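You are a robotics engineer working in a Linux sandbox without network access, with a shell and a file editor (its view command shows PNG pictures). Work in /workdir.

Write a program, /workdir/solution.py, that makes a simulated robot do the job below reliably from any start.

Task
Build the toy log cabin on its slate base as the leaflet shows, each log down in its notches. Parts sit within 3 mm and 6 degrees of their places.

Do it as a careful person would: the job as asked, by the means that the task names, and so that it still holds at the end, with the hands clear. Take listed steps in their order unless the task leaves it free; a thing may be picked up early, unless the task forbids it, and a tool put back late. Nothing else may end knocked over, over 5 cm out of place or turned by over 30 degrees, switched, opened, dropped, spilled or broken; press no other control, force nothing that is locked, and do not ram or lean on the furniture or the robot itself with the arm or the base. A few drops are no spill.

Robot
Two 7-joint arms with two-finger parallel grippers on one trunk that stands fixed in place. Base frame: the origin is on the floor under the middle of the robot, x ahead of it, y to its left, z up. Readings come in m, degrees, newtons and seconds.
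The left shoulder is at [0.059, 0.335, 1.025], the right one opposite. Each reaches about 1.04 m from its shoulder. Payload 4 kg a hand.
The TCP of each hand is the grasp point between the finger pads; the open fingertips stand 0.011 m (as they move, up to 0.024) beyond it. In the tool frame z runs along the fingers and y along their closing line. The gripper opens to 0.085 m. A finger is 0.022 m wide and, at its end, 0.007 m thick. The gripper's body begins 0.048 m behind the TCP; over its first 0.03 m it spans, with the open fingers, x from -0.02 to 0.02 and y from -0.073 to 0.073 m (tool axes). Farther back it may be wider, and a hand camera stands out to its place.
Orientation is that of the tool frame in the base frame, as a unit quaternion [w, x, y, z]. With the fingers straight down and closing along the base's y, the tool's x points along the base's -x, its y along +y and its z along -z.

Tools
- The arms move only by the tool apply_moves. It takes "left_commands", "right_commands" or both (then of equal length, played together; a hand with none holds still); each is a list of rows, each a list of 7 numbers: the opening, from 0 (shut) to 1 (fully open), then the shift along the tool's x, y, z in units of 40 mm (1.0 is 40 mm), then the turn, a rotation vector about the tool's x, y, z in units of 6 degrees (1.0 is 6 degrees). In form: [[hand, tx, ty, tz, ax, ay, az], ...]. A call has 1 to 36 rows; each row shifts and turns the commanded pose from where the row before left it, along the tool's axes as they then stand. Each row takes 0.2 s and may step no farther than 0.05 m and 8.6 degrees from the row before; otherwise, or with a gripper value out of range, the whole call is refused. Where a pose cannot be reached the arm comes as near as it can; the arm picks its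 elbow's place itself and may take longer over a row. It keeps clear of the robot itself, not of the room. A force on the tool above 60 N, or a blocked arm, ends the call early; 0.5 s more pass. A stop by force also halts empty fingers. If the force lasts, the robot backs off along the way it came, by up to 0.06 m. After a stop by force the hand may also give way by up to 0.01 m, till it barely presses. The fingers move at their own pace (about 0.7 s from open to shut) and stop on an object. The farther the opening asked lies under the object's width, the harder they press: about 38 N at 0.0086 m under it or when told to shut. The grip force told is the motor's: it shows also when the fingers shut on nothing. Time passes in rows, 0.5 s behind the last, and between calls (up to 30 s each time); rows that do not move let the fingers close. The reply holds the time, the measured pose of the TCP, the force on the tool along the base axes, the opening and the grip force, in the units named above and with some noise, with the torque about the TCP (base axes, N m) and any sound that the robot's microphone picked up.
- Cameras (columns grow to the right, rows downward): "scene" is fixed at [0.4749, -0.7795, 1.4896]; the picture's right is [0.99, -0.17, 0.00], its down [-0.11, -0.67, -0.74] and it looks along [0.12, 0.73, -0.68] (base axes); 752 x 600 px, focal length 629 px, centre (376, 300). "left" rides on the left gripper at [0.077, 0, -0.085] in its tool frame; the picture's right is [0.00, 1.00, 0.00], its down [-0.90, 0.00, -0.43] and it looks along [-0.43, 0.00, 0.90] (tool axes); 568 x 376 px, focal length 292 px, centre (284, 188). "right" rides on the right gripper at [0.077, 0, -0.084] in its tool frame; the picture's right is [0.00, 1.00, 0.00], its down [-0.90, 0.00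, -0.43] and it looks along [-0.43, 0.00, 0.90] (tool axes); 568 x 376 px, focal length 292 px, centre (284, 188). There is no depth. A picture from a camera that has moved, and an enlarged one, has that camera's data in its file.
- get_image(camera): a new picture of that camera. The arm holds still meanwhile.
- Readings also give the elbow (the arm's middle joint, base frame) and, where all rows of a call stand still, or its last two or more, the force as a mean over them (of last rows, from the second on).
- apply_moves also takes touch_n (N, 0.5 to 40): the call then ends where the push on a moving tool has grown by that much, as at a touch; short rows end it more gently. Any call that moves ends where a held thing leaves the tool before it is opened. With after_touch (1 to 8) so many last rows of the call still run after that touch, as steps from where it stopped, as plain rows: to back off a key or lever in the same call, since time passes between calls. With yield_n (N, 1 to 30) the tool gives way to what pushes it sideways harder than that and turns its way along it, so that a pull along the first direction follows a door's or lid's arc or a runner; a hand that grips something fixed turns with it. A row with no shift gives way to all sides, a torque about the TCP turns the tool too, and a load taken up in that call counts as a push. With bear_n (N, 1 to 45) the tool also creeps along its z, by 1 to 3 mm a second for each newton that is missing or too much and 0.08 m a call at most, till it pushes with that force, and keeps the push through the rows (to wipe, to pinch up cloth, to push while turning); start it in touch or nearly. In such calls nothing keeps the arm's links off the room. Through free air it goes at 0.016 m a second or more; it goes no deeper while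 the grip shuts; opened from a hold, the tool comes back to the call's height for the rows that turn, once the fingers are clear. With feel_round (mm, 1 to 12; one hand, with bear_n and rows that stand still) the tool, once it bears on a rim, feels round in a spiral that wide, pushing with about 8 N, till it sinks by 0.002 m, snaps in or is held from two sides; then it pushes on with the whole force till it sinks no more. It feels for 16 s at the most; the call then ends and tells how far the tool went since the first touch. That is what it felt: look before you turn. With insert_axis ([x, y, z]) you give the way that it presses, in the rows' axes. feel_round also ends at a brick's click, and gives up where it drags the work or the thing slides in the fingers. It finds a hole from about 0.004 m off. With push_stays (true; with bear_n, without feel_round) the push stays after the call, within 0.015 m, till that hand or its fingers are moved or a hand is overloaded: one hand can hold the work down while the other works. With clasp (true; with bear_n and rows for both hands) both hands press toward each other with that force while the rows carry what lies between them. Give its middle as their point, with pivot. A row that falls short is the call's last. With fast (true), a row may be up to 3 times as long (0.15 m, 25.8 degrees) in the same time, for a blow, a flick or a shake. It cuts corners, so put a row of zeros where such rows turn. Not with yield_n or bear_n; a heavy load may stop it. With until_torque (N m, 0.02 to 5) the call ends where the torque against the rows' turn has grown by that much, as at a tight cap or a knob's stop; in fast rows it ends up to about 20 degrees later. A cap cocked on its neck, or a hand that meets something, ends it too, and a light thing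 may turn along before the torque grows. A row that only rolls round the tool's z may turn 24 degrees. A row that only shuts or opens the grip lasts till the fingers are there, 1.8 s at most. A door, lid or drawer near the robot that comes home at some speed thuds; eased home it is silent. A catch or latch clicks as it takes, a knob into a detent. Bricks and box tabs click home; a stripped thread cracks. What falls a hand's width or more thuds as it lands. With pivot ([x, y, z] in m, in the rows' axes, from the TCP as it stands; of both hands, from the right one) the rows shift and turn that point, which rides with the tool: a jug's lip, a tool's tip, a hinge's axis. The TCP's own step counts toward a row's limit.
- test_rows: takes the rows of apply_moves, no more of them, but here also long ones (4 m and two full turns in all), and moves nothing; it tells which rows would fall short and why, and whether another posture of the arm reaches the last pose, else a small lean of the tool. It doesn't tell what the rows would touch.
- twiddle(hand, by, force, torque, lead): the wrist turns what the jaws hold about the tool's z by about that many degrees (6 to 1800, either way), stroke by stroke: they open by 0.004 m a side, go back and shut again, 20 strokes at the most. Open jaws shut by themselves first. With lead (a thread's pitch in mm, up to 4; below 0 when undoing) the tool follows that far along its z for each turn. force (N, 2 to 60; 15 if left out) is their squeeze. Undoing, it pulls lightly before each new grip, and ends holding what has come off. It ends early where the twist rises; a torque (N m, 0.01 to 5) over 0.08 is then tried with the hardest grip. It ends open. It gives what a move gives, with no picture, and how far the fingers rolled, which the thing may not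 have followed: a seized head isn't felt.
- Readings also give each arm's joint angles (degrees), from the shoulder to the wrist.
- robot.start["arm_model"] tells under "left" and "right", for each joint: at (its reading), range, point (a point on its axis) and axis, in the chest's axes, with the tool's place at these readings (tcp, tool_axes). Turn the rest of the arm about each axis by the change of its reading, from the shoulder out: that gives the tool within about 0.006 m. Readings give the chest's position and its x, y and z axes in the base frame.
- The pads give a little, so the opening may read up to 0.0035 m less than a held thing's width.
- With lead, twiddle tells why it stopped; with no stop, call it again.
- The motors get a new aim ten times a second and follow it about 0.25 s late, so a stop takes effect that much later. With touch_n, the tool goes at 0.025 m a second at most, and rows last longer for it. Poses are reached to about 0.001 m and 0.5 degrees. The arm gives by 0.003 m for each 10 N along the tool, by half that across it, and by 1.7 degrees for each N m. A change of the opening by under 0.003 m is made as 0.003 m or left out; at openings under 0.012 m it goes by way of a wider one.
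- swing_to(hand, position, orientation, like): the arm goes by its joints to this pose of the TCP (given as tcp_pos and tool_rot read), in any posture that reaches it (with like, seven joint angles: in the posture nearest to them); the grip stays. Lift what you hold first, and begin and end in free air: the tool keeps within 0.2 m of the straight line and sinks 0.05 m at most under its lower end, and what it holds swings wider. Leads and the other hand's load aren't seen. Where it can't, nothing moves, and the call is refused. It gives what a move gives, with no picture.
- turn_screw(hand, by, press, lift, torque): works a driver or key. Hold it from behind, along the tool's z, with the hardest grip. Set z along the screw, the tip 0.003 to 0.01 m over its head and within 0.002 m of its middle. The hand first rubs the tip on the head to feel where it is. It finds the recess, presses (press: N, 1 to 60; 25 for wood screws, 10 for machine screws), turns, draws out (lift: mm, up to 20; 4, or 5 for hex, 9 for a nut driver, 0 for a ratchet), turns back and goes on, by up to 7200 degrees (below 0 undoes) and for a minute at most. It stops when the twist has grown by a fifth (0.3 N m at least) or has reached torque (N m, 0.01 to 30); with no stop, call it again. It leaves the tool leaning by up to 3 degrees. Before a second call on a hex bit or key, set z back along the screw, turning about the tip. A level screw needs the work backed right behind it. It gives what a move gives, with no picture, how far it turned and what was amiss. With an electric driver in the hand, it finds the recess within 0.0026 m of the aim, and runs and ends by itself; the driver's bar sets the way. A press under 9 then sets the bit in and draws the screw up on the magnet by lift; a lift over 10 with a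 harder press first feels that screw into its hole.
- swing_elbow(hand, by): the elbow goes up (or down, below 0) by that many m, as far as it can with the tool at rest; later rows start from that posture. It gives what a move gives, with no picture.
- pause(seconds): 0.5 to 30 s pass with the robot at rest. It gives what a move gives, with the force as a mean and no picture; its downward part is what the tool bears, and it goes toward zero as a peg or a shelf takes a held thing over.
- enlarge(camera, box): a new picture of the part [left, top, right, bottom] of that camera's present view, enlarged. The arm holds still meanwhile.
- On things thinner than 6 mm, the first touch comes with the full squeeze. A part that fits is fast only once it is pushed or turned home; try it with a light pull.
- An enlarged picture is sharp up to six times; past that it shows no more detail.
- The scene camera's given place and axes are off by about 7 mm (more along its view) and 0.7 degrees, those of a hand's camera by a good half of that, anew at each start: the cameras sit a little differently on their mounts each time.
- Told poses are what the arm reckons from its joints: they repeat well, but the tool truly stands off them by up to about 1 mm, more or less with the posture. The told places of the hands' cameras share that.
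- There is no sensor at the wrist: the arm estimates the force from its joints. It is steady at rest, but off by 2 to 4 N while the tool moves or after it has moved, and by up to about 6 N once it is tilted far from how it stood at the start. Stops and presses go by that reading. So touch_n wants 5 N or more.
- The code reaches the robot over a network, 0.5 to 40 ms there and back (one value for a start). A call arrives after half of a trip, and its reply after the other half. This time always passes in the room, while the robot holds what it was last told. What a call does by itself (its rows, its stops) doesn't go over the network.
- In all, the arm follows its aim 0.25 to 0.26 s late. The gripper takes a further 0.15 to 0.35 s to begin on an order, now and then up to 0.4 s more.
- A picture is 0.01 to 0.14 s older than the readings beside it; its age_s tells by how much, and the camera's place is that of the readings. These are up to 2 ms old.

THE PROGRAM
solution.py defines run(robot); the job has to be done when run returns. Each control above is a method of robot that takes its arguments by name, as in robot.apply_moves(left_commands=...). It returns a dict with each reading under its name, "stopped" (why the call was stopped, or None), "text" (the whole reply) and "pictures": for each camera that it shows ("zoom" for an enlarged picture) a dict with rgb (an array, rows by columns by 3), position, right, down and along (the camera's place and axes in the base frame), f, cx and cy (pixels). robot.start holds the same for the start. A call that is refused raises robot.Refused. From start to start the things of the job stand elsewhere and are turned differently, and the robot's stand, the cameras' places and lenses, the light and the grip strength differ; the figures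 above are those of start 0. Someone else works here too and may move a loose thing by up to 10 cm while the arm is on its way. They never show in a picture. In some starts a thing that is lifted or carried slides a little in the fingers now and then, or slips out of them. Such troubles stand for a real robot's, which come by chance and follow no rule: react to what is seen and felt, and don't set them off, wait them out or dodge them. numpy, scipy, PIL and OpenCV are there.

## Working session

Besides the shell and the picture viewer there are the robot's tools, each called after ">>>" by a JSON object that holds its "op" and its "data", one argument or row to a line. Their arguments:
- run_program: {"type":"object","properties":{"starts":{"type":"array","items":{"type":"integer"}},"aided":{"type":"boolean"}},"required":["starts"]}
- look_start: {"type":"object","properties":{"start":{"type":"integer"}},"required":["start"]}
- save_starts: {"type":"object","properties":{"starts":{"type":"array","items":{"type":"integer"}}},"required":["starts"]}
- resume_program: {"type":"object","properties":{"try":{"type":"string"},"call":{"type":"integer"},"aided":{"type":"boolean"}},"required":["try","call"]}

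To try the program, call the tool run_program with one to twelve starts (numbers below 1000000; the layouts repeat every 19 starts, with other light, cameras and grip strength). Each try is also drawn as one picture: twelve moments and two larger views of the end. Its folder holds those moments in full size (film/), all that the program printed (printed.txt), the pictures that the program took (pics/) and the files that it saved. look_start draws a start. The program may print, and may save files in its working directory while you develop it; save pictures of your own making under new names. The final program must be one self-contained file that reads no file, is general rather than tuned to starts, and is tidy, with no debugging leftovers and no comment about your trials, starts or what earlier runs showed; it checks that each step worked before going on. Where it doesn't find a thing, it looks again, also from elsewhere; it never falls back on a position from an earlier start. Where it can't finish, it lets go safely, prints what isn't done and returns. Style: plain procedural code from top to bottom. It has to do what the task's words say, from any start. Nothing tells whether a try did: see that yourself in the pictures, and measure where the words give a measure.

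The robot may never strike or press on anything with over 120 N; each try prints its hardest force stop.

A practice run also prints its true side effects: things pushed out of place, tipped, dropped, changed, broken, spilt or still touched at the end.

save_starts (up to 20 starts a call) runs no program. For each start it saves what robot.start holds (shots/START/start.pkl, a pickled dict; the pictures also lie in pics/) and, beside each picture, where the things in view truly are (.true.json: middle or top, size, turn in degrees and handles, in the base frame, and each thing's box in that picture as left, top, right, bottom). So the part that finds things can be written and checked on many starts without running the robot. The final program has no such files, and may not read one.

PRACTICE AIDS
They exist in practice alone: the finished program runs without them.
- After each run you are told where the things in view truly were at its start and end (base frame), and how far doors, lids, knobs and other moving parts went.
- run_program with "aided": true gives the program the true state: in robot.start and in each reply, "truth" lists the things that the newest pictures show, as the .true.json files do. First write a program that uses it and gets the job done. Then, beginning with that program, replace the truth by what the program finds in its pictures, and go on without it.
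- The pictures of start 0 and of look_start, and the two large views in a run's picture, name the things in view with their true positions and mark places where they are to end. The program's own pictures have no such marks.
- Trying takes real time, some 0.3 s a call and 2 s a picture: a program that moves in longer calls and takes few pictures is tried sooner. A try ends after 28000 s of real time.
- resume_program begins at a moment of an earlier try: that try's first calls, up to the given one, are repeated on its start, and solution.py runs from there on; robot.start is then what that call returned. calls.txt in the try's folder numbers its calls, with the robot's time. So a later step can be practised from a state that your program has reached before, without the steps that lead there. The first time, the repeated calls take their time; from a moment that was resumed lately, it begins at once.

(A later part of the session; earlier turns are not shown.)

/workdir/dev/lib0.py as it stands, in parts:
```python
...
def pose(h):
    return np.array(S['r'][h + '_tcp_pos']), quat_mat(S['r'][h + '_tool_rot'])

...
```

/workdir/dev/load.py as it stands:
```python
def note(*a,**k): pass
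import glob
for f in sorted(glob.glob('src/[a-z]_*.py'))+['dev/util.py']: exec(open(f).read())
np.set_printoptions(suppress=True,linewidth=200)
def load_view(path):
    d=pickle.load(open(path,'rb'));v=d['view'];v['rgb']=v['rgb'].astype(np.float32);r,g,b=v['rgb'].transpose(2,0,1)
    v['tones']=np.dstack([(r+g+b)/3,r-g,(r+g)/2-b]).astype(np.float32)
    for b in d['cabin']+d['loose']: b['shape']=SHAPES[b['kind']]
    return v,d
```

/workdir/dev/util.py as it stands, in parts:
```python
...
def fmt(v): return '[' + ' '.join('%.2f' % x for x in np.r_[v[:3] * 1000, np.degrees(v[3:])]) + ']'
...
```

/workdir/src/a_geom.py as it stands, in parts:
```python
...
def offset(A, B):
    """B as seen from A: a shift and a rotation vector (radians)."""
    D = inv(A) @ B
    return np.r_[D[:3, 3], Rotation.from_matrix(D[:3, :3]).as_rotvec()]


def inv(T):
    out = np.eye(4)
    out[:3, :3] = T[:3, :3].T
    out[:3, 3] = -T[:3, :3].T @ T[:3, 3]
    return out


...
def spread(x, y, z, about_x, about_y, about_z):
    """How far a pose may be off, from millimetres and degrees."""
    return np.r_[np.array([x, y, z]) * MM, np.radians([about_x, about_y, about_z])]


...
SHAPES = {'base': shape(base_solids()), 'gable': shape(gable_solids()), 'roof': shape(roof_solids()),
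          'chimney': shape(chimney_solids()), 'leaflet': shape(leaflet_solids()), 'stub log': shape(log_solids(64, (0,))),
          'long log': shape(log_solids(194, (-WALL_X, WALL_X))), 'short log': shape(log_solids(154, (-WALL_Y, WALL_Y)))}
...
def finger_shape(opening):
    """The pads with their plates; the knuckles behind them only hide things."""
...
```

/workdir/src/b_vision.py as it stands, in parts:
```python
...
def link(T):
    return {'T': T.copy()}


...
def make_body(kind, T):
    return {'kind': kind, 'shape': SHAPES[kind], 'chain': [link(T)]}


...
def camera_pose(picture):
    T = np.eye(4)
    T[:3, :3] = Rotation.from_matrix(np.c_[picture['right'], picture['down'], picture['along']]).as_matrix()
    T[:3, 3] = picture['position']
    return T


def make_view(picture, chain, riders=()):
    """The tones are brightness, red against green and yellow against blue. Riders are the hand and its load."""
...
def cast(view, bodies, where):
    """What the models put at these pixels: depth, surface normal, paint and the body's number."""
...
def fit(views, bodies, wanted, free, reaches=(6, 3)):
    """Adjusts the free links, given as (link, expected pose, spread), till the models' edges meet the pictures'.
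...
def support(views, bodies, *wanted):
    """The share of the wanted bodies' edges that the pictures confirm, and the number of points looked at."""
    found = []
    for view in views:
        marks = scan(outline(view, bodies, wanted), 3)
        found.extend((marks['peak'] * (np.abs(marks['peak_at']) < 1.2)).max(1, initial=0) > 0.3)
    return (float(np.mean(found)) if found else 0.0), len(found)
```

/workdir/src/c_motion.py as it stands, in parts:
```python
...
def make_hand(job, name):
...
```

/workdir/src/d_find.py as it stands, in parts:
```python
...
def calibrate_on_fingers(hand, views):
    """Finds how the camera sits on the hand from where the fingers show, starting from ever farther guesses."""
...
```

```bash
cd /workdir && cat src/f_plan.py src/g_build.py
```

```text
# ---------------------------------------------------------------- the leaflet's steps, and how to hold each part

def make_slot(kind, name, x, y, z, yaw=0.0):
    return {'kind': kind, 'name': f'{name} {kind}', 'T': pose(x * MM, y * MM, z * MM, yaw), 'part': None}


def leaflet_steps():
    """The places of all parts in the base's frame, in the leaflet's order."""
    slots, walls = [], (('left', -WALL_X), ('right', WALL_X))
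    for course, z in (('lower', LOG_HEIGHT / 2), ('upper', LOG_HEIGHT * 1.5)):
        slots.append(make_slot('long log', f'{course} back', 0, WALL_Y, z))
        slots += [make_slot('stub log', f'{course} {side}', x, -WALL_Y, z) for side, x in walls]
        slots += [make_slot('short log', f'{course} {side}', x, 0, z + LOG_HEIGHT / 2, 90) for side, x in walls]
    eaves = LOG_HEIGHT * 2.5
    slots += [make_slot('long log', name, 0, y, eaves) for name, y in (('top back', WALL_Y), ('top front', -WALL_Y))]
    slots += [make_slot('gable', side, x, 0, eaves, 90) for side, x in walls]
    slots.append(make_slot('chimney', 'stone', 102.6, 0, 0))
    for side, yaw in (('back', 90), ('front', -90)):
        slots.append(make_slot('roof', side, 0, 0, eaves + RIDGE, yaw))
        slots[-1]['T'] = slots[-1]['T'] @ pose(pitch=SLOPE) @ pose(x=40.5 * MM)
    return slots


CROSSINGS = {'long log': [(-WALL_X, 0), (WALL_X, 0)], 'short log': [(-WALL_Y, 0), (WALL_Y, 0)], 'stub log': [(0, 0)],
             'gable': [(-WALL_Y, 0), (WALL_Y, 0)], 'roof': [(30, -WALL_X), (30, WALL_X)], 'chimney': [(0, 0)]}


def bed(job, slot):
    """Where to set a part down, in the base's frame: the parts under it have some play, and it follows them part of the way."""
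    points = moved(slot['T'], np.array([(x, y, 0) for x, y in CROSSINGS[slot['kind']]]) * MM)
    shifts = np.zeros(points.shape)
    for part, (k, point) in itertools.product(job['cabin'][1:], enumerate(points)):
        local = moved(inv(part['place']), point)
        if (np.abs(local) < part['shape']['points'].max(0))[:2].all():
            shifts[k, :2] = (moved(part['chain'][1]['T'], local) - point)[:2]
    span, middle = points[-1] - points[0], points.mean(0)
    yaw = np.degrees(np.cross(span, shifts[-1] - shifts[0])[2] / max(span @ span, 1e-9))
    share = [0, 1, 0] if slot['kind'] == 'roof' else 0.5
    return pose(*(middle + shifts.mean(0) * share), yaw * np.max(share)) @ pose(*-middle) @ slot['T']


@functools.cache
def grips(kind):
    """Ways to hold a part, the best first: the tool's pose in the part's frame, the width between the pads and a cost.

    The tool may lean along the pads' faces, and on a round log also across them."""
    def grip(point, yaw, size, lean, deep, roll=0, cost=0.0):
        T = pose(*np.array(point) * MM, yaw) @ pose(roll=roll) @ pose(pitch=-lean) @ DOWN
        return {'T': T @ pose(z=deep * MM - fingertip(size * MM)), 'width': size * MM,
                'cost': cost + ((lean - 15) / 20) ** 2 + (roll / 18) ** 2}

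    leans, steep, ways = range(-20, 41, 10), range(-90, 91, 10), []
    if 'log' in kind:
        spots = {'stub log': (-23, 23), 'short log': (0, -20, 20), 'long log': (0, -20, 20, -40, 40)}[kind]
        rolls = (0, -8, 8, -14, 14, -20, 20, -26, 26, -34, 34, -42, 42, -50, 50, -58, 58)
        for x, yaw, lean, deep, roll in itertools.product(spots, (0, 180), leans, (7, 5, 3), rolls):
            ways.append(grip((x, 0, 0), yaw, 27, lean, deep, roll, (7 - deep) / 4 + abs(x) / 4))
        for yaw, lean, roll in itertools.product((0, 180), leans, (-90, 90)):
            ways.append(grip((spots[0], 0, 0), yaw, LOG_HEIGHT, lean, 6, roll))
    if kind == 'stub log':
        ways += [grip((0, 0, 0), yaw, 64, lean, deep, cost=(6 - deep) / 4) for yaw in (90, 270) for lean in steep for deep in (6, 3)]
    if kind == 'gable':
        for x, up, yaw, lean in itertools.product((0, -20, 20, -40, 40, -55, 55), (0, 10), (0, 180), steep):
            ways.append(grip((x, 0, 30 - abs(x) / 3 + up), yaw, 26.4, lean, 4, cost=abs(x) / 4 + up / 3))
    if kind == 'chimney':
        ways += [grip((9.5, 0, 122), yaw, 25.5 if yaw % 180 else 30, lean, 6) for yaw in (0, 90, 180, 270) for lean in steep]
    if kind == 'roof':
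        for yaw, lean, x in itertools.product((0, 180), range(-10, 61, 5), (-14, 0, 14)):
            corners = moved(pose(pitch=-lean) @ DOWN, finger_shape(0.012)['solids'][0]['points'] - [0, 0, fingertip(0.012)])
            ways.append(grip((x, 0, 6.5 - corners[:, 2].min() / MM), yaw, 12, lean, 0, cost=abs(x) / 14))
    return sorted(ways, key=lambda way: way['cost'])


def lead_in(kind):
    """A part's poses on the way to its place: where it waits to be measured, two in free air and the rest by touch.

    The chimney fits its kerb closely, so it goes in corner first, is drawn against the kerb and is then set upright.
    A roof panel is let go just over the gables and short of their lips, so as not to push them, and slides home."""
    def at(x, y, z):
        return pose(x * MM, y * MM, z * MM)

    if kind == 'chimney':
        tilt = at(22.3, -25, 0) @ pose(pitch=3, roll=6) @ at(-22.3, 25, 0)
        return [at(18, 0, 24), at(-1.3, 2.5, 16) @ tilt, at(-1.3, 2.5, 10) @ tilt, at(-1.3, 2.5, 2.8) @ tilt,
                at(-0.4, -2.4, 2.8) @ tilt, at(-0.4, -2.4, 2.8), at(-0.4, -1.5, -2)]
    if kind == 'roof':
        return [at(-8, 0, 26), at(-1.8, 0, 15), at(-1.8, 0, 9), at(-1.8, 0, 0.8)]
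    return [at(0, 0, 28), at(0, 0, 15), at(0, 0, 10), at(0, 0, -2)]


BACK_OFF = pose(z=-55 * MM)


def room(job, T, size, play, others):
    """How much room the hand has on its way to this pose and while it shuts."""
    wide, shut = hand_points(size + 2 * play), hand_points(size)
    cloud = np.vstack([moved(T, shut)] + [moved(T @ pose(z=-back * MM), wide) for back in (0, 12, 30, 55)])
    above = 2 * (cloud[:, 2].min() - job['floor'])
    return min(gap(cloud, others, 6 * MM), above) if above > 0 else above


def effort(hand, T):
    """How awkward it is for this arm to work at this pose of the tool and just over it."""
    total = strain(hand, T)
    return total + 0.3 * strain(hand, shifted(T, [0, 0, 45 * MM])) if total < np.inf else total


def way_length(hand, A, B):
    """A cost for how far a part is carried and turned."""
    return 3 * np.linalg.norm(B[:3, 3] - A[:3, 3]) + abs(bearing(hand, B)[5] - bearing(hand, A)[5]) / 120


def choose(job, parts, slot=None):
    """The best part, hand and grip for this place, or for just picking one up if there is no place. None if none will do."""
    best = {'cost': np.inf}
    for kind in {part['kind'] for part in parts}:
        flips = [turn for turn in likenesses(kind) if turn[0, 0] > 0]
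        turns = [turn for turn in likenesses(kind) if turn[2, 2] > 0] if slot else [None]
        for way, part, hand, flip, turn in itertools.product(grips(kind), parts, job['hands'], flips, turns):
            if way['cost'] >= best['cost']:
                break
            pick = where_is(part) @ flip @ way['T']
            place = where_is(job['cabin'][0]) @ slot['T'] @ turn @ way['T'] if slot else pick
            cost = way['cost'] + effort(hand, pick)
            cost += effort(hand, place) + way_length(hand, pick, place) if cost < best['cost'] else 0
            if cost >= best['cost']:
                continue
            others = without(standing(job), part)
            there = room(job, place, way['width'], 3 * MM, others)
            for play in (6 * MM, 4 * MM, 2.5 * MM) if there > 1 * MM else ():
                here = room(job, pick, way['width'], play, others)
                total = cost + sum(max(0, 1 - space / (5 * MM)) ** 2 * 4 for space in (here, there, play))
                if here > 1 * MM and total < best['cost']:
                    best = {'cost': total, 'part': part, 'hand': hand, 'grip': way['T'], 'width': way['width'], 'play': play,
                            'flip': flip, 'turn': turn, 'slot': slot}
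                    best['note'] = (np.round([here * 1e3, there * 1e3, play * 1e3], 1), bearing(hand, pick).round(2), bearing(hand, place).round(2))  # note
    return best if 'part' in best else None


def next_move(job, slot):
    """Parts that lie astray come first, from the top down. What can't go straight into this place is to be laid aside."""
    strays = [part for part in job['loose'] if astray(job, part)]
    for part in sorted(strays, key=lambda part: -where_is(part)[2, 3]):
        due = part['kind'] == slot['kind'] and not in_the_way(job, slot, without(job['loose'], part))
        plan = (due and choose(job, [part], slot)) or choose(job, [part])
        if plan:
            return plan
    if in_the_way(job, slot, job['loose']):
        return None
    parts = [part for part in job['loose'] if part['kind'] == slot['kind']]
    return choose(job, parts, slot) or choose(job, parts)


# ---------------------------------------------------------------- picking up and setting down

def back_off(job, hand):
    """Draws the hand straight back, slowly till the fingers are clear."""
    start = hand['aim']
    reach_for(job, hand, between(hand, start, start @ pose(z=-16 * MM), 4 * MM) + [start @ BACK_OFF], 13 * MM)


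def pick(job, plan):
    """Looks at the part from close by, takes it and tells whether it is in the hand."""
    hand, part = plan['hand'], plan['part']
    take_turn(job, hand)
    hand['opening'], hand['size'] = min(plan['width'] + 2 * plan['play'], FULL_OPENING), plan['width']
    expected, others = where_is(part), without(standing(job), part)
    if not travel(job, hand, expected @ plan['flip'] @ plan['grip'] @ BACK_OFF):
        return False
    view = take_view(job, hand)
    register(job, view)
    share = slide_to_fit([view], others, part, (8, 4, 2), loose_leeway(job, part, 4))
    note('pre', '%.2f' % share, 'tool', fmt(offset(view['told'], view['chain'][0]['T'])), 'part', fmt(offset(expected, where_is(part))), view=view, job=job)
    if proves_rolled([view], others, part):
        return False
    if share < telling_share(part['kind']) - 0.05:
        job['loose'] = without(job['loose'], part)
        return False
    goal = arm_error(view) @ where_is(part) @ plan['flip'] @ plan['grip']
    reach_for(job, hand, [goal @ pose(z=-40 * MM)], within=1.2 * MM)
    if feel_for(job, hand, goal, 7) < 2 * MM:
        hand['grip'] = link(inv(reading(job, hand)) @ goal @ inv(plan['grip']))
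        hand['grip']['T'][1, 3] = inv(plan['grip'])[1, 3]
        set_fingers(job, hand, 0.0)
        note('grip', width(job, hand), job['reply'][hand['name'] + '_contact_force'], fmt(offset(goal, reading(job, hand))))
        if holding(job, hand):
            hand['load'], job['loose'] = part, without(job['loose'], part)
            return True
        set_fingers(job, hand, max(plan['width'], width(job, hand)) + 2 * plan['play'])
    note('blocked', fmt(offset(goal, reading(job, hand))))
    back_off(job, hand)
    return False


def measure_load(job, hand, earlier=None):
    """Measures the held part and the cabin in one picture. Returns the view if both are made out."""
    if not holding(job, hand):
        return None
    view = take_view(job, hand)
    load = view['riders'][1]
    register(job, view, earlier)
    before, slide, results = hand['grip']['T'], link(np.eye(4)), []
    pads = pose(z=fingertip(hand['size']) - 8 * MM)
    grip = link(inv(pads) @ before)
    load['chain'] = [view['chain'][0], link(pads), slide, grip]
    roll = 3 if 'log' in hand['load']['kind'] and hand['size'] < 0.03 else 0
    for x, z, pitch in sorted(itertools.product((0, -7, 7), (0, 7), (0, -9, 9, -18, 18)), key=np.linalg.norm):
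        slide['T'], grip['T'] = pose(x=x * MM, z=z * MM, pitch=pitch), inv(pads) @ before
        free = [(slide, slide['T'], spread(3, 0.7, 3, 0.5, 3, 0.7)), (grip, grip['T'], spread(0, 0, 0, roll, 0, 0))]
        fit([view], standing(job), [load], free, (9, 5, 2))
        results.append((support([view], standing(job), load)[0], pads @ slide['T'] @ grip['T']))
        if results[-1][0] > 0.75:
            break
    share, hand['grip']['T'] = max(results, key=lambda result: result[0])
    load['chain'] = [view['chain'][0], hand['grip']]
    cabin_share = support([view], standing(job), *job['cabin'])[0]
    note('load', len(results), '%.2f %.2f' % (share, cabin_share), 'tool', fmt(offset(view['told'], view['chain'][0]['T'])), 'grip', fmt(offset(before, hand['grip']['T'])), view=view, job=job)
    return view if share > 0.6 and cabin_share > 0.55 else None


def unload(job, hand):
    """Takes the push off a part that has been set down."""
    give = (reading(job, hand) - hand['aim'])[:3, 3]
    follow(job, hand, [shifted(hand['aim'], give * [0.7, 0.7, 1] + [0, 0, 0.3 * MM])], still=1)


def let_go(job, hand, part):
    """Opens the fingers as wide as there is room for, and draws back."""
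    others = without(standing(job), part)
    plays = [play for play in (6 * MM, 4.5 * MM) if room(job, hand['aim'], hand['size'], play, others) > 2 * MM]
    set_fingers(job, hand, hand['size'] + 2 * max(plays, default=3.5 * MM))
    hand['load'] = None
    back_off(job, hand)


def resting_spots(job, hand):
    """Poses of the tool that put the held part on the table: upright if the hand can do that, else turned part of the way."""
    kind, grip = hand['load']['kind'], hand['grip']['T']
    now = hand['aim'] @ grip
    upright = max(likenesses(kind), key=lambda turn: (now @ turn)[2, 2] + turn[0, 0] / 10)
    pitch, roll = Rotation.from_matrix((now @ upright)[:3, :3]).as_euler('ZYX', degrees=True)[1:]
    tilts = [pose(roll=roll * share) for share in np.arange(0, 1.01, 0.1)] if 'log' in kind else [np.eye(4), pose(pitch=pitch, roll=roll)]
    for tilt in tilts:
        rest = resting(kind, tilt) @ upright @ inv(grip)
        if moved(rest, hand_points(hand['size'] + 7 * MM))[:, 2].min() > 0:
            places = itertools.product(np.arange(0.6, 0.8, 0.03), hand['side'] * np.arange(0.0, 0.5, 0.03), range(0, 360, 30))
            spots = [pose(x, y, job['floor'], yaw) @ rest for x, y, yaw in places]
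            costs = np.array([2 * effort(hand, spot) + way_length(hand, spot, hand['aim']) for spot in spots])
            yield from [spots[k] for k in np.argsort(costs)[:(costs < 30).sum()]]


def lay_aside(job, hand):
    """Sets the held part down on a free spot of the table, or failing that where it was taken."""
    part, grip = hand['load'], hand['grip']['T']
    cloud = np.vstack([moved(grip, part['shape']['edges'][::3, :3]), hand_points(hand['size'] + 20 * MM)])
    free = (spot for spot in resting_spots(job, hand) if gap(moved(spot, cloud), standing(job), 20 * MM) >= 20 * MM)
    travel(job, hand, shifted(next(free, where_is(part) @ inv(grip)), [0, 0, 25 * MM]))
    if holding(job, hand):
        height = moved(hand['aim'] @ grip, part['shape']['points'])[:, 2].min() - job['floor']
        goal = shifted(hand['aim'], [0, 0, -height - 8 * MM])
        if feel_for(job, hand, goal, 5) > 10 * MM:
            feel_for(job, hand, goal, 10)
        unload(job, hand)
        part['chain'] = [link(reading(job, hand) @ grip)]
        job['loose'].append(part)
        note('ASIDE', part['kind'], fmt(offset(np.eye(4), where_is(part))))
        let_go(job, hand, part)


def lies_off(job, hand, goal, turn):
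    """Where the held part is now, seen from where it is to be."""
    return (inv(goal) @ reading(job, hand) @ hand['grip']['T'] @ turn)[:3, 3]


def slide_to(job, hand, goal, turn, x=0.0, y=0.0, down=0.0):
    """Shifts the held part sideways to this spot in the goal's frame, and presses it further. Tells how high it stands."""
    at = lies_off(job, hand, goal, turn)
    follow(job, hand, [shifted(hand['aim'], goal[:3, :3] @ [x - at[0], y - at[1], -down])], 0.7 * MM, still=1)
    return lies_off(job, hand, goal, turn)[2]


def work_in(job, hand, goal, turn):
    """Lowers the part by touch. If it lands on a rim, it is slid to and fro under a light push till it drops in."""
    kind = hand['load']['kind']
    path = [goal @ step @ turn @ inv(hand['grip']['T']) for step in lead_in(kind)]
    if not reach_for(job, hand, path[1:3], 10 * MM, 0.6 * MM):
        return False
    note('ready', np.round(lies_off(job, hand, goal, turn) * 1e3, 1), job['reply'][hand['name'] + '_joint angles'])
    trim = (hand['aim'] - path[2])[:3, 3]
    for step in path[3:]:
        feel_for(job, hand, shifted(step, trim), 5 if step is path[3] or step is path[-1] else 10)
        note('touch', np.round(lies_off(job, hand, goal, turn) * 1e3, 1), job['reply'][hand['name'] + '_contact_force'])
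    x, y, high = lies_off(job, hand, goal, turn)
    if kind == 'roof':
        return holding(job, hand) and high < 2.2 * MM
    if 1.2 * MM < high < 9 * MM and (kind != 'chimney' or high < 3.5 * MM):
        high = slide_to(job, hand, goal, turn, x, y, 3 * MM)
    sweep, rim = np.array([0.0, -1.0, -2.0, -0.8, 0.4, 1.3, 2.2]) * MM, high
    for x, y in [] if kind == 'chimney' else [(0, y) for y in sweep] + [(x, 0) for x in sweep]:
        if not max(3.5 * MM, rim - 1 * MM) < high < 9 * MM or not holding(job, hand):
            break
        high = slide_to(job, hand, goal, turn, x, y)
        note('slide', np.round(lies_off(job, hand, goal, turn) * 1e3, 1), job['reply'][hand['name'] + '_contact_force'])
    for _ in range(4):
        if high < 1.2 * MM or high > max(3.5 * MM, rim - 1 * MM) or not holding(job, hand):
            break
        high = slide_to(job, hand, goal, turn, *lies_off(job, hand, goal, turn)[:2], 3 * MM)
        note('press', np.round(lies_off(job, hand, goal, turn) * 1e3, 1), job['reply'][hand['name'] + '_contact_force'])
    return holding(job, hand) and high < 1.8 * MM


def set_down(job, hand, slot, turn):
    """Lowers the held part into its place. Returns the view that it went by if it went all the way down, else None."""
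    base, view = where_is(job['cabin'][0]), None
    waiting = base @ slot['T'] @ lead_in(slot['kind'])[0] @ turn
    if slot['kind'] == 'roof':
        # The panel hides the cabin from the camera, so that is first looked at from farther back.
        outlook = waiting @ inv(hand['grip']['T'])
        outlook = shifted(outlook, -80 * MM * outlook[:3, 0] * [1, 1, 0] + [0, 0, 45 * MM])
        view = measure_load(job, hand) if travel(job, hand, outlook) else None
        if view is None:
            return None
    if not travel(job, hand, waiting @ inv(hand['grip']['T'])):
        return None
    for variation in (pose(), pose(x=-0.8 * MM, yaw=0.5), pose(x=0.8 * MM, yaw=-0.5)):
        view = measure_load(job, hand, view)
        if view is None:
            return None
        hover = waiting @ inv(hand['grip']['T'])
        if room(job, base @ slot['T'] @ turn @ inv(hand['grip']['T']), hand['size'], 3 * MM, standing(job)) < -2 * MM:
            note('NO ROOM')
            return None
        if work_in(job, hand, arm_error(view) @ base @ bed(job, slot) @ variation, turn):
            return view
        note('AGAIN')
        reach_for(job, hand, [shifted(hand['aim'], [0, 0, 16 * MM]), hover], 10 * MM)
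    return None


def centre(job, hand, part, view):
    """Looks at the part in its seat while the fingers still hold it, and shifts it toward its place. Returns the last view."""
    seat, axes, before = part['chain'][1], where_is(job['cabin'][0])[:3, :3], np.inf
    for shifts_left in (3, 2, 1, 0):
        earlier, view = view, take_view(job, hand)
        register(job, view, earlier)
        error = (seat['T'] - part['place'])[:3, 3] * [1, 1, 0]
        size = np.linalg.norm(error)
        note('seated' if shifts_left == 3 else 'centre', '%.2f' % support([view], standing(job), part)[0], fmt(offset(part['place'], seat['T'])), job['reply'][hand['name'] + '_contact_force'], view=view, job=job)
        if not shifts_left or not 0.8 * MM < size < before + 0.2 * MM or support([view], standing(job), part)[0] < 0.6:
            break
        follow(job, hand, [shifted(hand['aim'], -axes @ error * min(1, 1.2 * MM / size))], 0.6 * MM, still=1)
        seat['T'], before = shifted(seat['T'], -error / 4), size
    return view


def confirm(job, hand, slot, earlier, limit):
    """Looks at the part that was just let go. It stays built in if it lies well in its place and the others do too."""
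    part, view = slot['part'], take_view(job, hand)
    register(job, view, earlier)
    share = support([view], standing(job), part)[0]
    note('seat', slot['name'], fmt(offset(slot['T'], part['chain'][1]['T'] @ inv(part['place']) @ slot['T'])), 'worst %.2f' % max(map(misfit, job['cabin'][1:])))
    note('confirm', '%.2f' % share, view=view, job=job)
    if share < 0.65 or misfit(part) > limit:
        note('AMISS', slot['name'])
        take_out(job, slot)
        return False
    return not any(doubtful(job, [view], other, 0.4) for other in job['cabin'])


def carry_out(job, plan, limit):
    """Takes a part to its place, or aside. Tells whether it is built in and all went as planned."""
    hand, slot = plan['hand'], plan['slot']
    if not pick(job, plan):
        return False
    view = slot and set_down(job, hand, slot, plan['turn'])
    if view:
        part = plan['part']
        if part['kind'] != 'roof':
            unload(job, hand)
        part['chain'], hand['load'] = [link(inv(arm_error(view)) @ reading(job, hand) @ hand['grip']['T'])], None
        build_in(job, slot, part)
        note('held', fmt(offset(part['place'], part['chain'][1]['T'])), job['reply'][hand['name'] + '_contact_force'])
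        if part['kind'] != 'roof':
            view = centre(job, hand, part, view)
        let_go(job, hand, part)
        return confirm(job, hand, slot, view, limit)
    if holding(job, hand):
        lay_aside(job, hand)
    note('LOST' if hand['load'] else 'aside', width(job, hand))
    job['fallen'], hand['load'] = bool(hand['load']), None
    return False


# ---------------------------------------------------------------- the whole job

def build(job):
    """Fills the places in order. Whenever a step fails, everything is looked over again."""
    setbacks = 0
    for _ in range(45):
        slot = next((slot for slot in job['slots'] if not slot['part']), None)
        if slot is None:
            check_cabin(job, views_of_cabin(job))
            if all(slot['part'] for slot in job['slots']):
                return
            continue
        note('STATE', slot['name'], job=job)
        plan = next_move(job, slot)
        note('PLAN', slot['name'], *([plan['hand']['name'], '%.1f' % plan['cost'], *plan['note'], '' if plan['slot'] else 'ASIDE'] if plan else []), job=job)
        if plan and carry_out(job, plan, 0.8 if setbacks < 2 else 0.95):
            setbacks = 0
            continue
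        setbacks += 1 if plan else 3
        if setbacks > 7 or job['knocks'] >= MOST_KNOCKS:
            return
        survey(job)
        if job['fallen'] and missing(job):
            print('A part has fallen and cannot be found. It may lie on the cabin, where the hand would sweep it along.')
            return
        job['fallen'] = False


def finish(job):
    hand = job['working']
    if hand['load'] and holding(job, hand):
        lay_aside(job, hand)
    travel(job, hand, parking(hand))


def run(robot):
    job = {'robot': robot, 'reply': robot.start, 'slots': leaflet_steps(), 'cabin': [], 'loose': [], 'leaflet': [],
           'floor': 0.0, 'free out to': 9.0, 'knocks': 0, 'fallen': False}
    job['hands'] = [make_hand(job, name) for name in ('left', 'right')]
    job['working'] = job['hands'][1]
    try:
        if first_survey(job):
            build(job)
    except robot.Refused as refusal:
        print('The robot refused a move:', refusal)
    finish(job)
    left = [slot['name'] for slot in job['slots'] if not slot['part']]
    print('Not built in: ' + ', '.join(left) if left else 'The cabin is built, and all parts were seen in their places.')
```

```bash
cd /workdir && cat build.sh dev/z_dev.py dev/replay.py dev/brief.sh dev/t33.py; ls dev runs | head -150
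```

```text
#!/bin/bash
cd /workdir
if [ "$1" = final ]; then
  cat src/[a-z]_*.py | grep -v -E '^\s*note\(|# note$' > solution.py
else
  cat src/[a-z]_*.py dev/z_dev.py > solution.py
fi
python3 -c "compile(open('solution.py').read(),'solution.py','exec')" && wc -l solution.py


import pickle, time
from PIL import Image
np.set_printoptions(suppress=True, linewidth=200)
NOTES = {'n': 0, 'file': None, 'job': None, 'truth': None, 'calls': 0}
def fmt(v): return '[' + ' '.join('%.1f' % x for x in np.r_[v[:3] * 1000, np.degrees(v[3:])]) + ']'
def pack(view): return {k: (np.round(v).astype(np.uint8) if k == 'rgb' else v) for k, v in view.items() if k not in ('tones', 'colours')}
def sketch(view, bodies, k=1.5):
    im = cv2.resize((255 * (view['rgb'] / 255) ** 0.7).astype(np.uint8), None, fx=k, fy=k, interpolation=cv2.INTER_CUBIC)
    m = scan(outline(view, bodies, bodies + view['riders']), 3)
    for a, o in zip(m['at'], (m['peak'] * (np.abs(m['peak_at']) < 1.2)).max(1, initial=0) > 0.3):
        cv2.circle(im, tuple(int(v) for v in ((a + 0.5) * k - 0.5) * 16), 14, (0, 255, 0) if o else (255, 0, 255), -1, cv2.LINE_AA, 4)
    return im
def note(tag, *values, view=None, views=None, job=None, quiet=False, extra_body=None):
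    NOTES['job'] = job or NOTES['job']
    if NOTES['file'] is None: NOTES['file'] = open('notes.txt', 'w')
    t = NOTES['job']['reply']['t'] if NOTES['job'] else 0
    if tag in ('STATE', 'STRAY') and time.process_time() > 500: raise TimeoutError
    extra = ''
    strip = lambda b: {k: v for k, v in b.items() if k != 'shape'}
    if tag == 'STATE':
        extra = 'call %d' % NOTES['calls']; quiet = True
        pickle.dump({k: v for k, v in job.items() if k not in ('robot', 'reply')}, open('state%04d.pkl' % NOTES['calls'], 'wb'))
    if view is not None or views is not None:
        NOTES['n'] += 1; extra = '#%d' % NOTES['n']
        bodies = standing(job) + ([extra_body] if extra_body else [])
        im = sketch(view, bodies) if views is None else np.vstack([np.hstack([sketch(v, bodies, 1.3) for v in row]) for row in (views[-4:-2], views[-2:])])
        Image.fromarray(im).save('v%03d.jpg' % NOTES['n'], quality=88)
        pickle.dump(dict(view=view and pack(view), views=views and [pack(v) for v in views], floor=job['floor'], cabin=[strip(b) for b in job['cabin']], loose=[strip(b) for b in job['loose']], leaflet=[strip(b) for b in job['leaflet']], truth=NOTES['truth']), open('v%03d.pkl' % NOTES['n'], 'wb'))
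    print('%4.0f' % t, ('~' if quiet else '') + tag, *values, extra, file=NOTES['file'], flush=True)
_run = run
class Spy:
    def __init__(self, robot): self._r = robot
    def __getattr__(self, k):
        v = getattr(self._r, k)
        if k in ('start', 'Refused'): return v
        def call(*a, **kw):
            NOTES['calls'] += 1
            r = v(*a, **kw)
            for h in ('left', 'right'):
                j = r.get(h + '_joint angles')
                if j and h + '_commands' in kw and (abs(j[4]) > 75 or abs(j[6]) > 160): note('wrist', h, j, quiet=True)
            if r.get('truth') and r.get('pictures'): NOTES['truth'] = r['truth']
            if 'sound' in r['text'] or 'hear' in r['text']: note('SOUND', [l for l in r['text'].split('\n') if 'sound' in l or 'hear' in l])
            return r
        return call
def last_look(robot):
    job = NOTES['job']
    if not job or not job['cabin'] or not NOTES['truth']: return
    base = where_is(job['cabin'][0]); pic = robot.get_image(camera='scene')['pictures']['scene']
    truth = list(NOTES['truth'])
    sl = [t for t in truth if t['name'] == 'slate base']
    view = make_view(pic, [link(camera_pose(pic))])
    for slot in job['slots'][-2:]:
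        u, v = pixels(view, moved(inv(camera_pose(pic)), (base @ slot['T'])[:3, 3]))
        robot.enlarge(camera='scene', box=[int(u - 5), int(v - 14), int(u + 5), int(v - 4)])
        truth += NOTES['truth']
    if sl: base = shifted(base, sl[0]['centre'] - moved(base, np.array([0.015, 0, -0.002])))
    out = []
    for slot in job['slots']:
        goal = base @ slot['T']; pts = SHAPES[slot['kind']]['points']; mid = moved(goal, (pts.min(0) + pts.max(0)) / 2)
        c = [t for t in truth if t['name'].startswith(slot['kind']) and np.linalg.norm(t['centre'] - mid) < 0.012]
        p = slot['part']
        note('final', slot['name'], 'seen', p and fmt(offset(slot['T'], p['chain'][1]['T'] @ inv(p['place']) @ slot['T'])), 'true', c and ((np.array(c[0]['centre']) - mid) @ goal[:3, :3] * 1e3).round(1), c and (c[0]['yaw'], c[0]['tilt']), quiet=True)
def run(robot):
    spy = Spy(robot)
    try: _run(spy)
    except TimeoutError: note('AMISS', 'dev abort')
    last_look(spy)
    note('END', 'cpu %.0f' % time.process_time())
exec(open('dev/load.py').read())
import os,re
class Tape:
    """Plays back the pictures of a run's first survey."""
    Refused=KeyError
    def __init__(s,run):
        s.files=sorted(f for f in glob.glob(run+'/pics/*.png') if not os.path.basename(f).startswith('000'))
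        s.k=0; s.run=run
    def get_image(s,camera):
        f=s.files[s.k]; s.k+=1; assert camera in f,(f,camera)
        return {'pictures':{camera:load_pic(f)}}
def travel(job,hand,goal):
    hand['aim']=goal; return True
def make_job(run):
    n=int(run.split('start')[1])%19
    start=pickle.load(open('shots/%d/start.pkl'%n,'rb'))
    job={'robot':Tape(run),'reply':start,'slots':leaflet_steps(),'cabin':[],'loose':[],'leaflet':[],'floor':0.0,'free out to':9.0,'knocks':0,'fallen':False}
    job['hands']=pickle.load(open(sorted(glob.glob(run+'/state*.pkl'))[0],'rb'))['hands']
    job['working']=job['hands'][1]
    for h in job['hands']:
        h['was']=h['mount']['T']; h['mount']=link(h['told']); h['load']=None
    return job
#!/bin/bash
# brief.sh run: only the unusual notes
python3 - "$@" <<'P'
import sys,re
for run in sys.argv[1:]:
    print('==',run)
    plan='';shown=False;last=None
    for l in open('runs/%s/notes.txt'%run):
        l=l.rstrip(); w=l.split()
        if len(w)<2 or w[1].startswith('~'): continue
        tag=w[1]; odd=False
        if tag=='PLAN':
            name=re.match(r'\s*\d+ PLAN ([a-z ]+)',l).group(1).replace(' left ',' L ',0)
            plan=' '.join(w[:7]); shown=False
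            if '[' not in l: odd=True
        if tag in('stopped','LOST','SOUND','blocked','END','AMISS','MOVED','STRAY','UNTWIST','FINAL','AGAIN','NO','ASIDE'): odd=True
        if tag=='survey' : odd=int(w[0])>90
        if tag=='pre': odd=float(w[2])<0.75
        if tag=='load':
            g=[float(x) for x in re.search(r'grip \[(.*?)\]',l).group(1).split()]
            odd=int(w[2])>1 or float(w[3])<0.7 or float(w[4])<0.7 or max(map(abs,g[:3]))>6 or max(map(abs,g[3:]))>5
        if tag=='seat':
            g=[float(x) for x in re.search(r'\[(.*?)\]',l).group(1).split()]
            odd=sum(x*x for x in g[:3])**.5>2
        if tag=='confirm': odd=float(w[2])<0.7
        if odd:
            if not shown and tag!='PLAN' and tag not in('survey','END'): print(plan); shown=True
            print('   ',l[:150])
P
exec(open('dev/load.py').read())
import sys
from PIL import Image
d=pickle.load(open(sys.argv[1],'rb')); views=d['views']
for v in views: v['rgb']=v['rgb'].astype(np.float32)
known=d['cabin']+d['loose']+d.get('leaflet',[])
for b in known: b['shape']=SHAPES[b['kind']]
pal=np.array([[0,120,0],[255,255,255],[230,140,0],[255,0,0],[90,90,255],[30,30,30]],np.uint8)
ims=[]
for k in map(int,sys.argv[2:]):
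    v=views[k]; sort_colours(v,known); ims.append(np.vstack([v['rgb'].astype(np.uint8),pal[v['colours']]]))
Image.fromarray(np.hstack(ims)).save('dev/m.png'); print(len(views))
dev:
brief.sh
drop.sh
l0.png
l00.png
l01.png
l02.png
l03.png
l04.png
l05.png
l06.png
l07.png
l08.png
l09.png
l1.png
l10.png
l11.png
l2.png
l3.png
l4.png
l5.png
lib0.py
lib1.py
load.py
m.png
m2.png
m3.png
mkexp.py
mont.py
replay.py
resume.py
sub.py
t1.py
t10.py
t11.py
t2.py
t20.py
t21.py
t22.py
t23.py
t24.py
t25.py
t26.py
t27.py
t28.py
t29.py
t3.py
t30.py
t31.py
t32.py
t33.py
t34.py
t4.py
t5.py
t6.py
t7.py
t8.py
t9.py
util.py
x1.py
x2.py
x3.py
x4.py
x_after.py
x_chim.py
x_drop.py
x_stage.py
x_told.py
z_dev.py

runs:
002_start1
003_start0
004_start0
005_start0
006_start0
007_start0
008_start1
009_start0
009_start2
009_start3
009_start4
009_start5
009_start6
009_start7
009_start8
010_start8
011_start0
012_start0
012_start1
012_start2
012_start3
013_start2
014_start1
014_start10
014_start11
014_start12
014_start13
014_start2
014_start4
014_start5
014_start6
014_start7
014_start8
014_start9
015_start2
016_start1
016_start10
016_start11
016_start12
016_start13
016_start14
016_start15
016_start16
016_start2
016_start5
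016_start7
016_start8
017_start2
018_start2
018_start5
019_start10
019_start12
019_start15
019_start2
019_start5
019_start7
020_start19
020_start20
020_start22
020_start23
020_start25
020_start27
020_start28
020_start30
020_start32
020_start33
020_start36
020_start37
021_start1
021_start3
021_start33
021_start4
021_start6
021_start9
022_start0
022_start1
022_start11
022_start13
022_start14
```

```bash
cd /workdir && cat dev/load.py; ls shots/1000 shots/1000/pics; python3 -c "
import json
d=json.load(open('shots/1000/pics/'+sorted(__import__('os').listdir('shots/1000/pics'))[2]))
print(type(d)); print(json.dumps(d)[:1500])"; ls runs/024_start43 | head -30
```

```text
def note(*a,**k): pass
import glob
for f in sorted(glob.glob('src/[a-z]_*.py'))+['dev/util.py']: exec(open(f).read())
np.set_printoptions(suppress=True,linewidth=200)
def load_view(path):
    d=pickle.load(open(path,'rb'));v=d['view'];v['rgb']=v['rgb'].astype(np.float32);r,g,b=v['rgb'].transpose(2,0,1)
    v['tones']=np.dstack([(r+g+b)/3,r-g,(r+g)/2-b]).astype(np.float32)
    for b in d['cabin']+d['loose']: b['shape']=SHAPES[b['kind']]
    return v,d
shots/1000:
pics
start.pkl

shots/1000/pics:
000_left.json
000_left.png
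000_left.true.json
000_right.json
000_right.png
000_right.true.json
000_scene.json
000_scene.png
000_scene.true.json
<class 'dict'>
{"time_s": 0.0, "things": [{"name": "slate base", "centre": [0.758, 0.036, 0.754], "size": [0.26, 0.19, 0.028], "yaw": -106.0, "tilt": 0, "foot_top_z": [0.74, 0.768], "box": [141, 229, 288, 336]}, {"name": "long log", "centre": [0.765, 0.401, 0.752], "size": [0.194, 0.027, 0.024], "yaw": -5.0, "tilt": 0, "foot_top_z": [0.74, 0.764], "box": [382, 283, 406, 334]}, {"name": "stub log", "centre": [0.545, 0.175, 0.752], "size": [0.064, 0.027, 0.024], "yaw": -111.0, "tilt": 0, "foot_top_z": [0.74, 0.764], "box": [261, 172, 305, 202]}, {"name": "stub log", "centre": [0.563, 0.076, 0.752], "size": [0.064, 0.027, 0.024], "yaw": -105.0, "tilt": 0, "foot_top_z": [0.74, 0.764], "box": [198, 184, 242, 209]}, {"name": "short log", "centre": [0.568, 0.341, 0.752], "size": [0.154, 0.027, 0.024], "yaw": -91.0, "tilt": 0, "foot_top_z": [0.74, 0.764], "box": [336, 191, 438, 211]}, {"name": "short log", "centre": [0.615, 0.347, 0.752], "size": [0.154, 0.027, 0.024], "yaw": -89.0, "tilt": 0, "foot_top_z": [0.74, 0.764], "box": [337, 217, 435, 234]}, {"name": "long log", "centre": [0.765, 0.348, 0.752], "size": [0.194, 0.027, 0.024], "yaw": 2.0, "tilt": 0, "foot_top_z": [0.74, 0.764], "box": [361, 247, 388, 334]}, {"name": "stub log", "centre": [0.547, -0.013, 0.752], "size": [0.064, 0.027, 0.024], "yaw": -71.0, "tilt": 0, "foot_top_z": [0.74, 0.764], "box": [140, 173, 186, 201]}, {"name": "stub log", "centre": [0.54, -0.113, 0.752], "size": [0.064, 0.027, 0.024], "yaw": -91.0, "tilt": 0, "foot_to
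calls.txt
film
film.png
notes.txt
pics
printed.txt
solution.py
state0155.pkl
state0171.pkl
state0187.pkl
state0203.pkl
state0220.pkl
state0235.pkl
state0257.pkl
state0272.pkl
state0289.pkl
state0308.pkl
state0325.pkl
state0343.pkl
v001.jpg
v001.pkl
v002.jpg
v002.pkl
v003.jpg
v003.pkl
v004.jpg
v004.pkl
v005.jpg
v005.pkl
v006.jpg
```

```bash
cd /workdir && cat dev/util.py | head -60; python3 -c "
import json
d=json.load(open('shots/1000/pics/000_left.true.json'))
for t in d['things']:
    if 'log' not in t['name']: print(t)
d=json.load(open('shots/1000/pics/000_right.true.json'))
for t in d['things']:
    if 'log' not in t['name']: print(t)"
```

```text
import json, glob, sys, pickle, time
from PIL import Image
def load_pic(path):
    path = path[:-4] if path.endswith('.png') else path
    p = json.load(open(path + '.json'))
    for k in ('position', 'right', 'down', 'along'): p[k] = np.array(p[k])
    p['rgb'] = np.array(Image.open(path + '.png').convert('RGB'))
    return p
def overlay(pic, view, bodies, wanted=None, k=2, gamma=0.7):
    im = (255 * (np.asarray(pic['rgb']) / 255) ** gamma).astype(np.uint8)
    im = cv2.resize(im, None, fx=k, fy=k, interpolation=cv2.INTER_CUBIC)
    m = scan(outline(view, bodies, wanted if wanted is not None else bodies + view['riders']), 3)
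    ok = (m['peak'] * (np.abs(m['peak_at']) < 1.2)).max(1, initial=0) > 0.3
    for a, o in zip(m['at'], ok):
        cv2.circle(im, tuple(int(v) for v in ((a + 0.5) * k - 0.5) * 16), 18, (0, 255, 0) if o else (255, 0, 255), -1, cv2.LINE_AA, 4)
    return im
def montage(ims, cols, path='dev/m.png'):
    h = max(i.shape[0] for i in ims); w = max(i.shape[1] for i in ims)
    M = np.zeros((h * ((len(ims) + cols - 1) // cols), w * cols, 3), np.uint8)
    for n, i in enumerate(ims): M[n // cols * h:n // cols * h + i.shape[0], n % cols * w:n % cols * w + i.shape[1]] = i
    Image.fromarray(M).save(path)
def fmt(v): return '[' + ' '.join('%.2f' % x for x in np.r_[v[:3] * 1000, np.degrees(v[3:])]) + ']'
def ortho(pic, view, T, xs, ys, k=6, grid=10):
    # plane z=0 of pose T, extents in mm, k px per mm
    X, Y = np.meshgrid(np.arange(xs[0], xs[1], 1 / k), np.arange(ys[1], ys[0], -1 / k))
    P = np.stack([X, Y, 0 * X], -1) * MM
    uv = pixels(view, moved(inv(whole(view['chain'])) @ T, P)).astype(np.float32)
    im = cv2.remap((255 * (np.asarray(pic['rgb']) / 255) ** 0.7).astype(np.uint8), uv, None, cv2.INTER_CUBIC)
    o = im.copy()
    for x in range(-(-xs[0] // grid) * grid, xs[1], grid):
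        cv2.line(o, (int((x - xs[0]) * k), 0), (int((x - xs[0]) * k), im.shape[0]), (255, 255, 0), 1); cv2.putText(im, str(x), (int((x - xs[0]) * k) + 2, 12), 0, 0.4, (255, 255, 255)); cv2.putText(o, str(x), (int((x - xs[0]) * k) + 2, 12), 0, 0.4, (255, 255, 255))
    for y in range(-(-ys[0] // grid) * grid, ys[1], grid):
        cv2.line(o, (0, int((ys[1] - y) * k)), (im.shape[1], int((ys[1] - y) * k)), (255, 255, 0), 1); cv2.putText(im, str(y), (0, int((ys[1] - y) * k) - 2), 0, 0.4, (255, 255, 255)); cv2.putText(o, str(y), (0, int((ys[1] - y) * k) - 2), 0, 0.4, (255, 255, 255))
    return cv2.addWeighted(im, 0.7, o, 0.3, 0)
{'name': 'slate base', 'centre': [0.758, 0.036, 0.754], 'size': [0.26, 0.19, 0.028], 'yaw': -106.0, 'tilt': 0, 'foot_top_z': [0.74, 0.768], 'box': [141, 229, 288, 336]}
{'name': 'gable', 'centre': [0.735, -0.174, 0.768], 'size': [0.16, 0.026, 0.057], 'yaw': -2.0, 'tilt': 0, 'foot_top_z': [0.74, 0.797], 'box': [72, 239, 109, 302]}
{'name': 'gable', 'centre': [0.773, -0.236, 0.768], 'size': [0.16, 0.026, 0.057], 'yaw': -1.0, 'tilt': 0, 'foot_top_z': [0.74, 0.797], 'box': [44, 256, 83, 317]}
{'name': 'chimney', 'centre': [0.608, -0.439, 0.811], 'size': [0.045, 0.05, 0.142], 'yaw': -9.0, 'tilt': 0, 'foot_top_z': [0.74, 0.882]}
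{'name': 'slate base', 'centre': [0.758, 0.036, 0.754], 'size': [0.26, 0.19, 0.028], 'yaw': -106.0, 'tilt': 0, 'foot_top_z': [0.74, 0.768], 'box': [296, 235, 476, 345]}
{'name': 'gable', 'centre': [0.735, -0.174, 0.768], 'size': [0.16, 0.026, 0.057], 'yaw': -2.0, 'tilt': 0, 'foot_top_z': [0.74, 0.797], 'box': [252, 247, 271, 324]}
{'name': 'gable', 'centre': [0.773, -0.236, 0.768], 'size': [0.16, 0.026, 0.057], 'yaw': -1.0, 'tilt': 0, 'foot_top_z': [0.74, 0.797], 'box': [216, 265, 239, 338]}
{'name': 'chimney', 'centre': [0.608, -0.439, 0.811], 'size': [0.045, 0.05, 0.142], 'yaw': -9.0, 'tilt': 0, 'foot_top_z': [0.74, 0.882], 'box': [7, 208, 111, 302]}
```

```bash
cd /workdir && cat > dev/t35.py <<'E'
exec(open('dev/load.py').read())
import os
def true_body(t):
    n=t['name']; kind={'slate base':'base','roof panel':'roof'}.get(n,n)
    if kind not in SHAPES or kind=='leaflet': return None
    pts=SHAPES[kind]['points']; mid=(pts.min(0)+pts.max(0))/2
    T=pose(*t['centre'],t['yaw'])@pose(*-mid)
    return make_body(kind,T)
out=[]
for n in list(range(19))+list(range(1000,1060)):
    st=pickle.load(open('shots/%d/start.pkl'%n,'rb'))
    job={'reply':st}
    for name in('left','right'):
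        hand=make_hand(job,name); pic=st['pictures'][name]
        tool=link(camera_pose(pic)@inv(hand['told']))
        view=make_view(pic,[tool,hand['mount']],[{'shape':finger_shape(0.085),'chain':[tool]}])
        calibrate_on_fingers(hand,[view])
        sh=support([view],[],view['riders'][0])[0]
        th=json.load(open('shots/%d/pics/000_%s.true.json'%(n,name)))['things']
        bodies=[b for b in map(true_body,th) if b]
        fit([view],bodies,bodies,[(tool,tool['T'],spread(4,4,4,.6,.6,.6))],(9,5,3))
        u,v=np.meshgrid(np.arange(568),np.arange(376)); 
        d,nm,paint,own=cast(view,bodies+view['riders'],np.c_[u.ravel(),v.ravel()].astype(float))
        out.append(dict(n=n,name=name,fingers=sh,sup=support([view],bodies,*bodies)[0],rgb=np.asarray(pic['rgb']),paint=paint.reshape(u.shape),mount=offset(hand['told'],hand['mount']['T']),names=[t['name'] for t in th]))
        print(n,name,'%.2f %.2f'%(sh,out[-1]['sup']),fmt(out[-1]['mount']),flush=True)
pickle.dump(out,open('dev/hues.pkl','wb'))
E
time python3 dev/t35.py > dev/t35.txt; awk '$3<0.92 || $4<0.6' dev/t35.txt; wc -l dev/t35.txt
```

```text
6 left 0.91 0.92 [-3.07 0.04 -2.31 0.29 -0.27 0.20]
8 left 0.91 0.90 [1.09 -0.85 -3.16 0.24 -0.29 0.08]
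13 left 0.91 0.88 [-0.79 1.00 -4.70 0.03 0.29 0.18]
16 left 0.89 0.85 [-1.09 0.65 -1.83 0.15 0.18 -0.09]
17 left 0.91 0.86 [-4.21 2.21 1.10 0.30 -0.17 -0.10]
1001 left 0.89 0.87 [-0.84 -1.25 -5.46 0.10 -0.08 -0.04]
1004 left 0.91 0.86 [-0.67 -1.20 -0.32 -0.20 -0.11 -0.06]
1012 left 0.91 0.91 [-3.60 -0.21 -0.37 0.25 0.42 0.36]
1024 left 0.91 0.85 [-0.31 -0.01 0.86 -0.02 -0.34 0.01]
1033 left 0.91 0.91 [-2.21 1.14 0.58 0.38 -0.08 0.28]
1040 left 0.91 0.95 [2.77 3.33 6.68 0.06 0.17 -0.11]
1042 left 0.91 0.92 [-0.01 1.69 -10.10 0.08 -0.04 0.18]
1044 left 0.89 0.87 [0.06 -0.87 -1.94 0.09 0.10 -0.34]
1046 left 0.91 0.95 [-0.61 2.77 -3.77 -0.04 0.01 -0.15]
1049 left 0.91 0.89 [-0.47 3.44 -4.48 0.08 -0.03 0.15]
1054 left 0.90 0.93 [-0.19 -1.39 2.40 0.05 -0.19 -0.10]
1055 left 0.90 0.89 [-1.57 1.41 -2.42 0.18 -0.02 0.31]
1058 right 0.91 0.94 [2.97 -0.84 7.87 0.19 -0.04 -0.06]
1059 left 0.91 0.93 [1.10 -0.59 -6.76 0.10 0.19 -0.21]
158 dev/t35.txt
real	2m43.822s
user	2m42.024s
sys	0m2.643s
```

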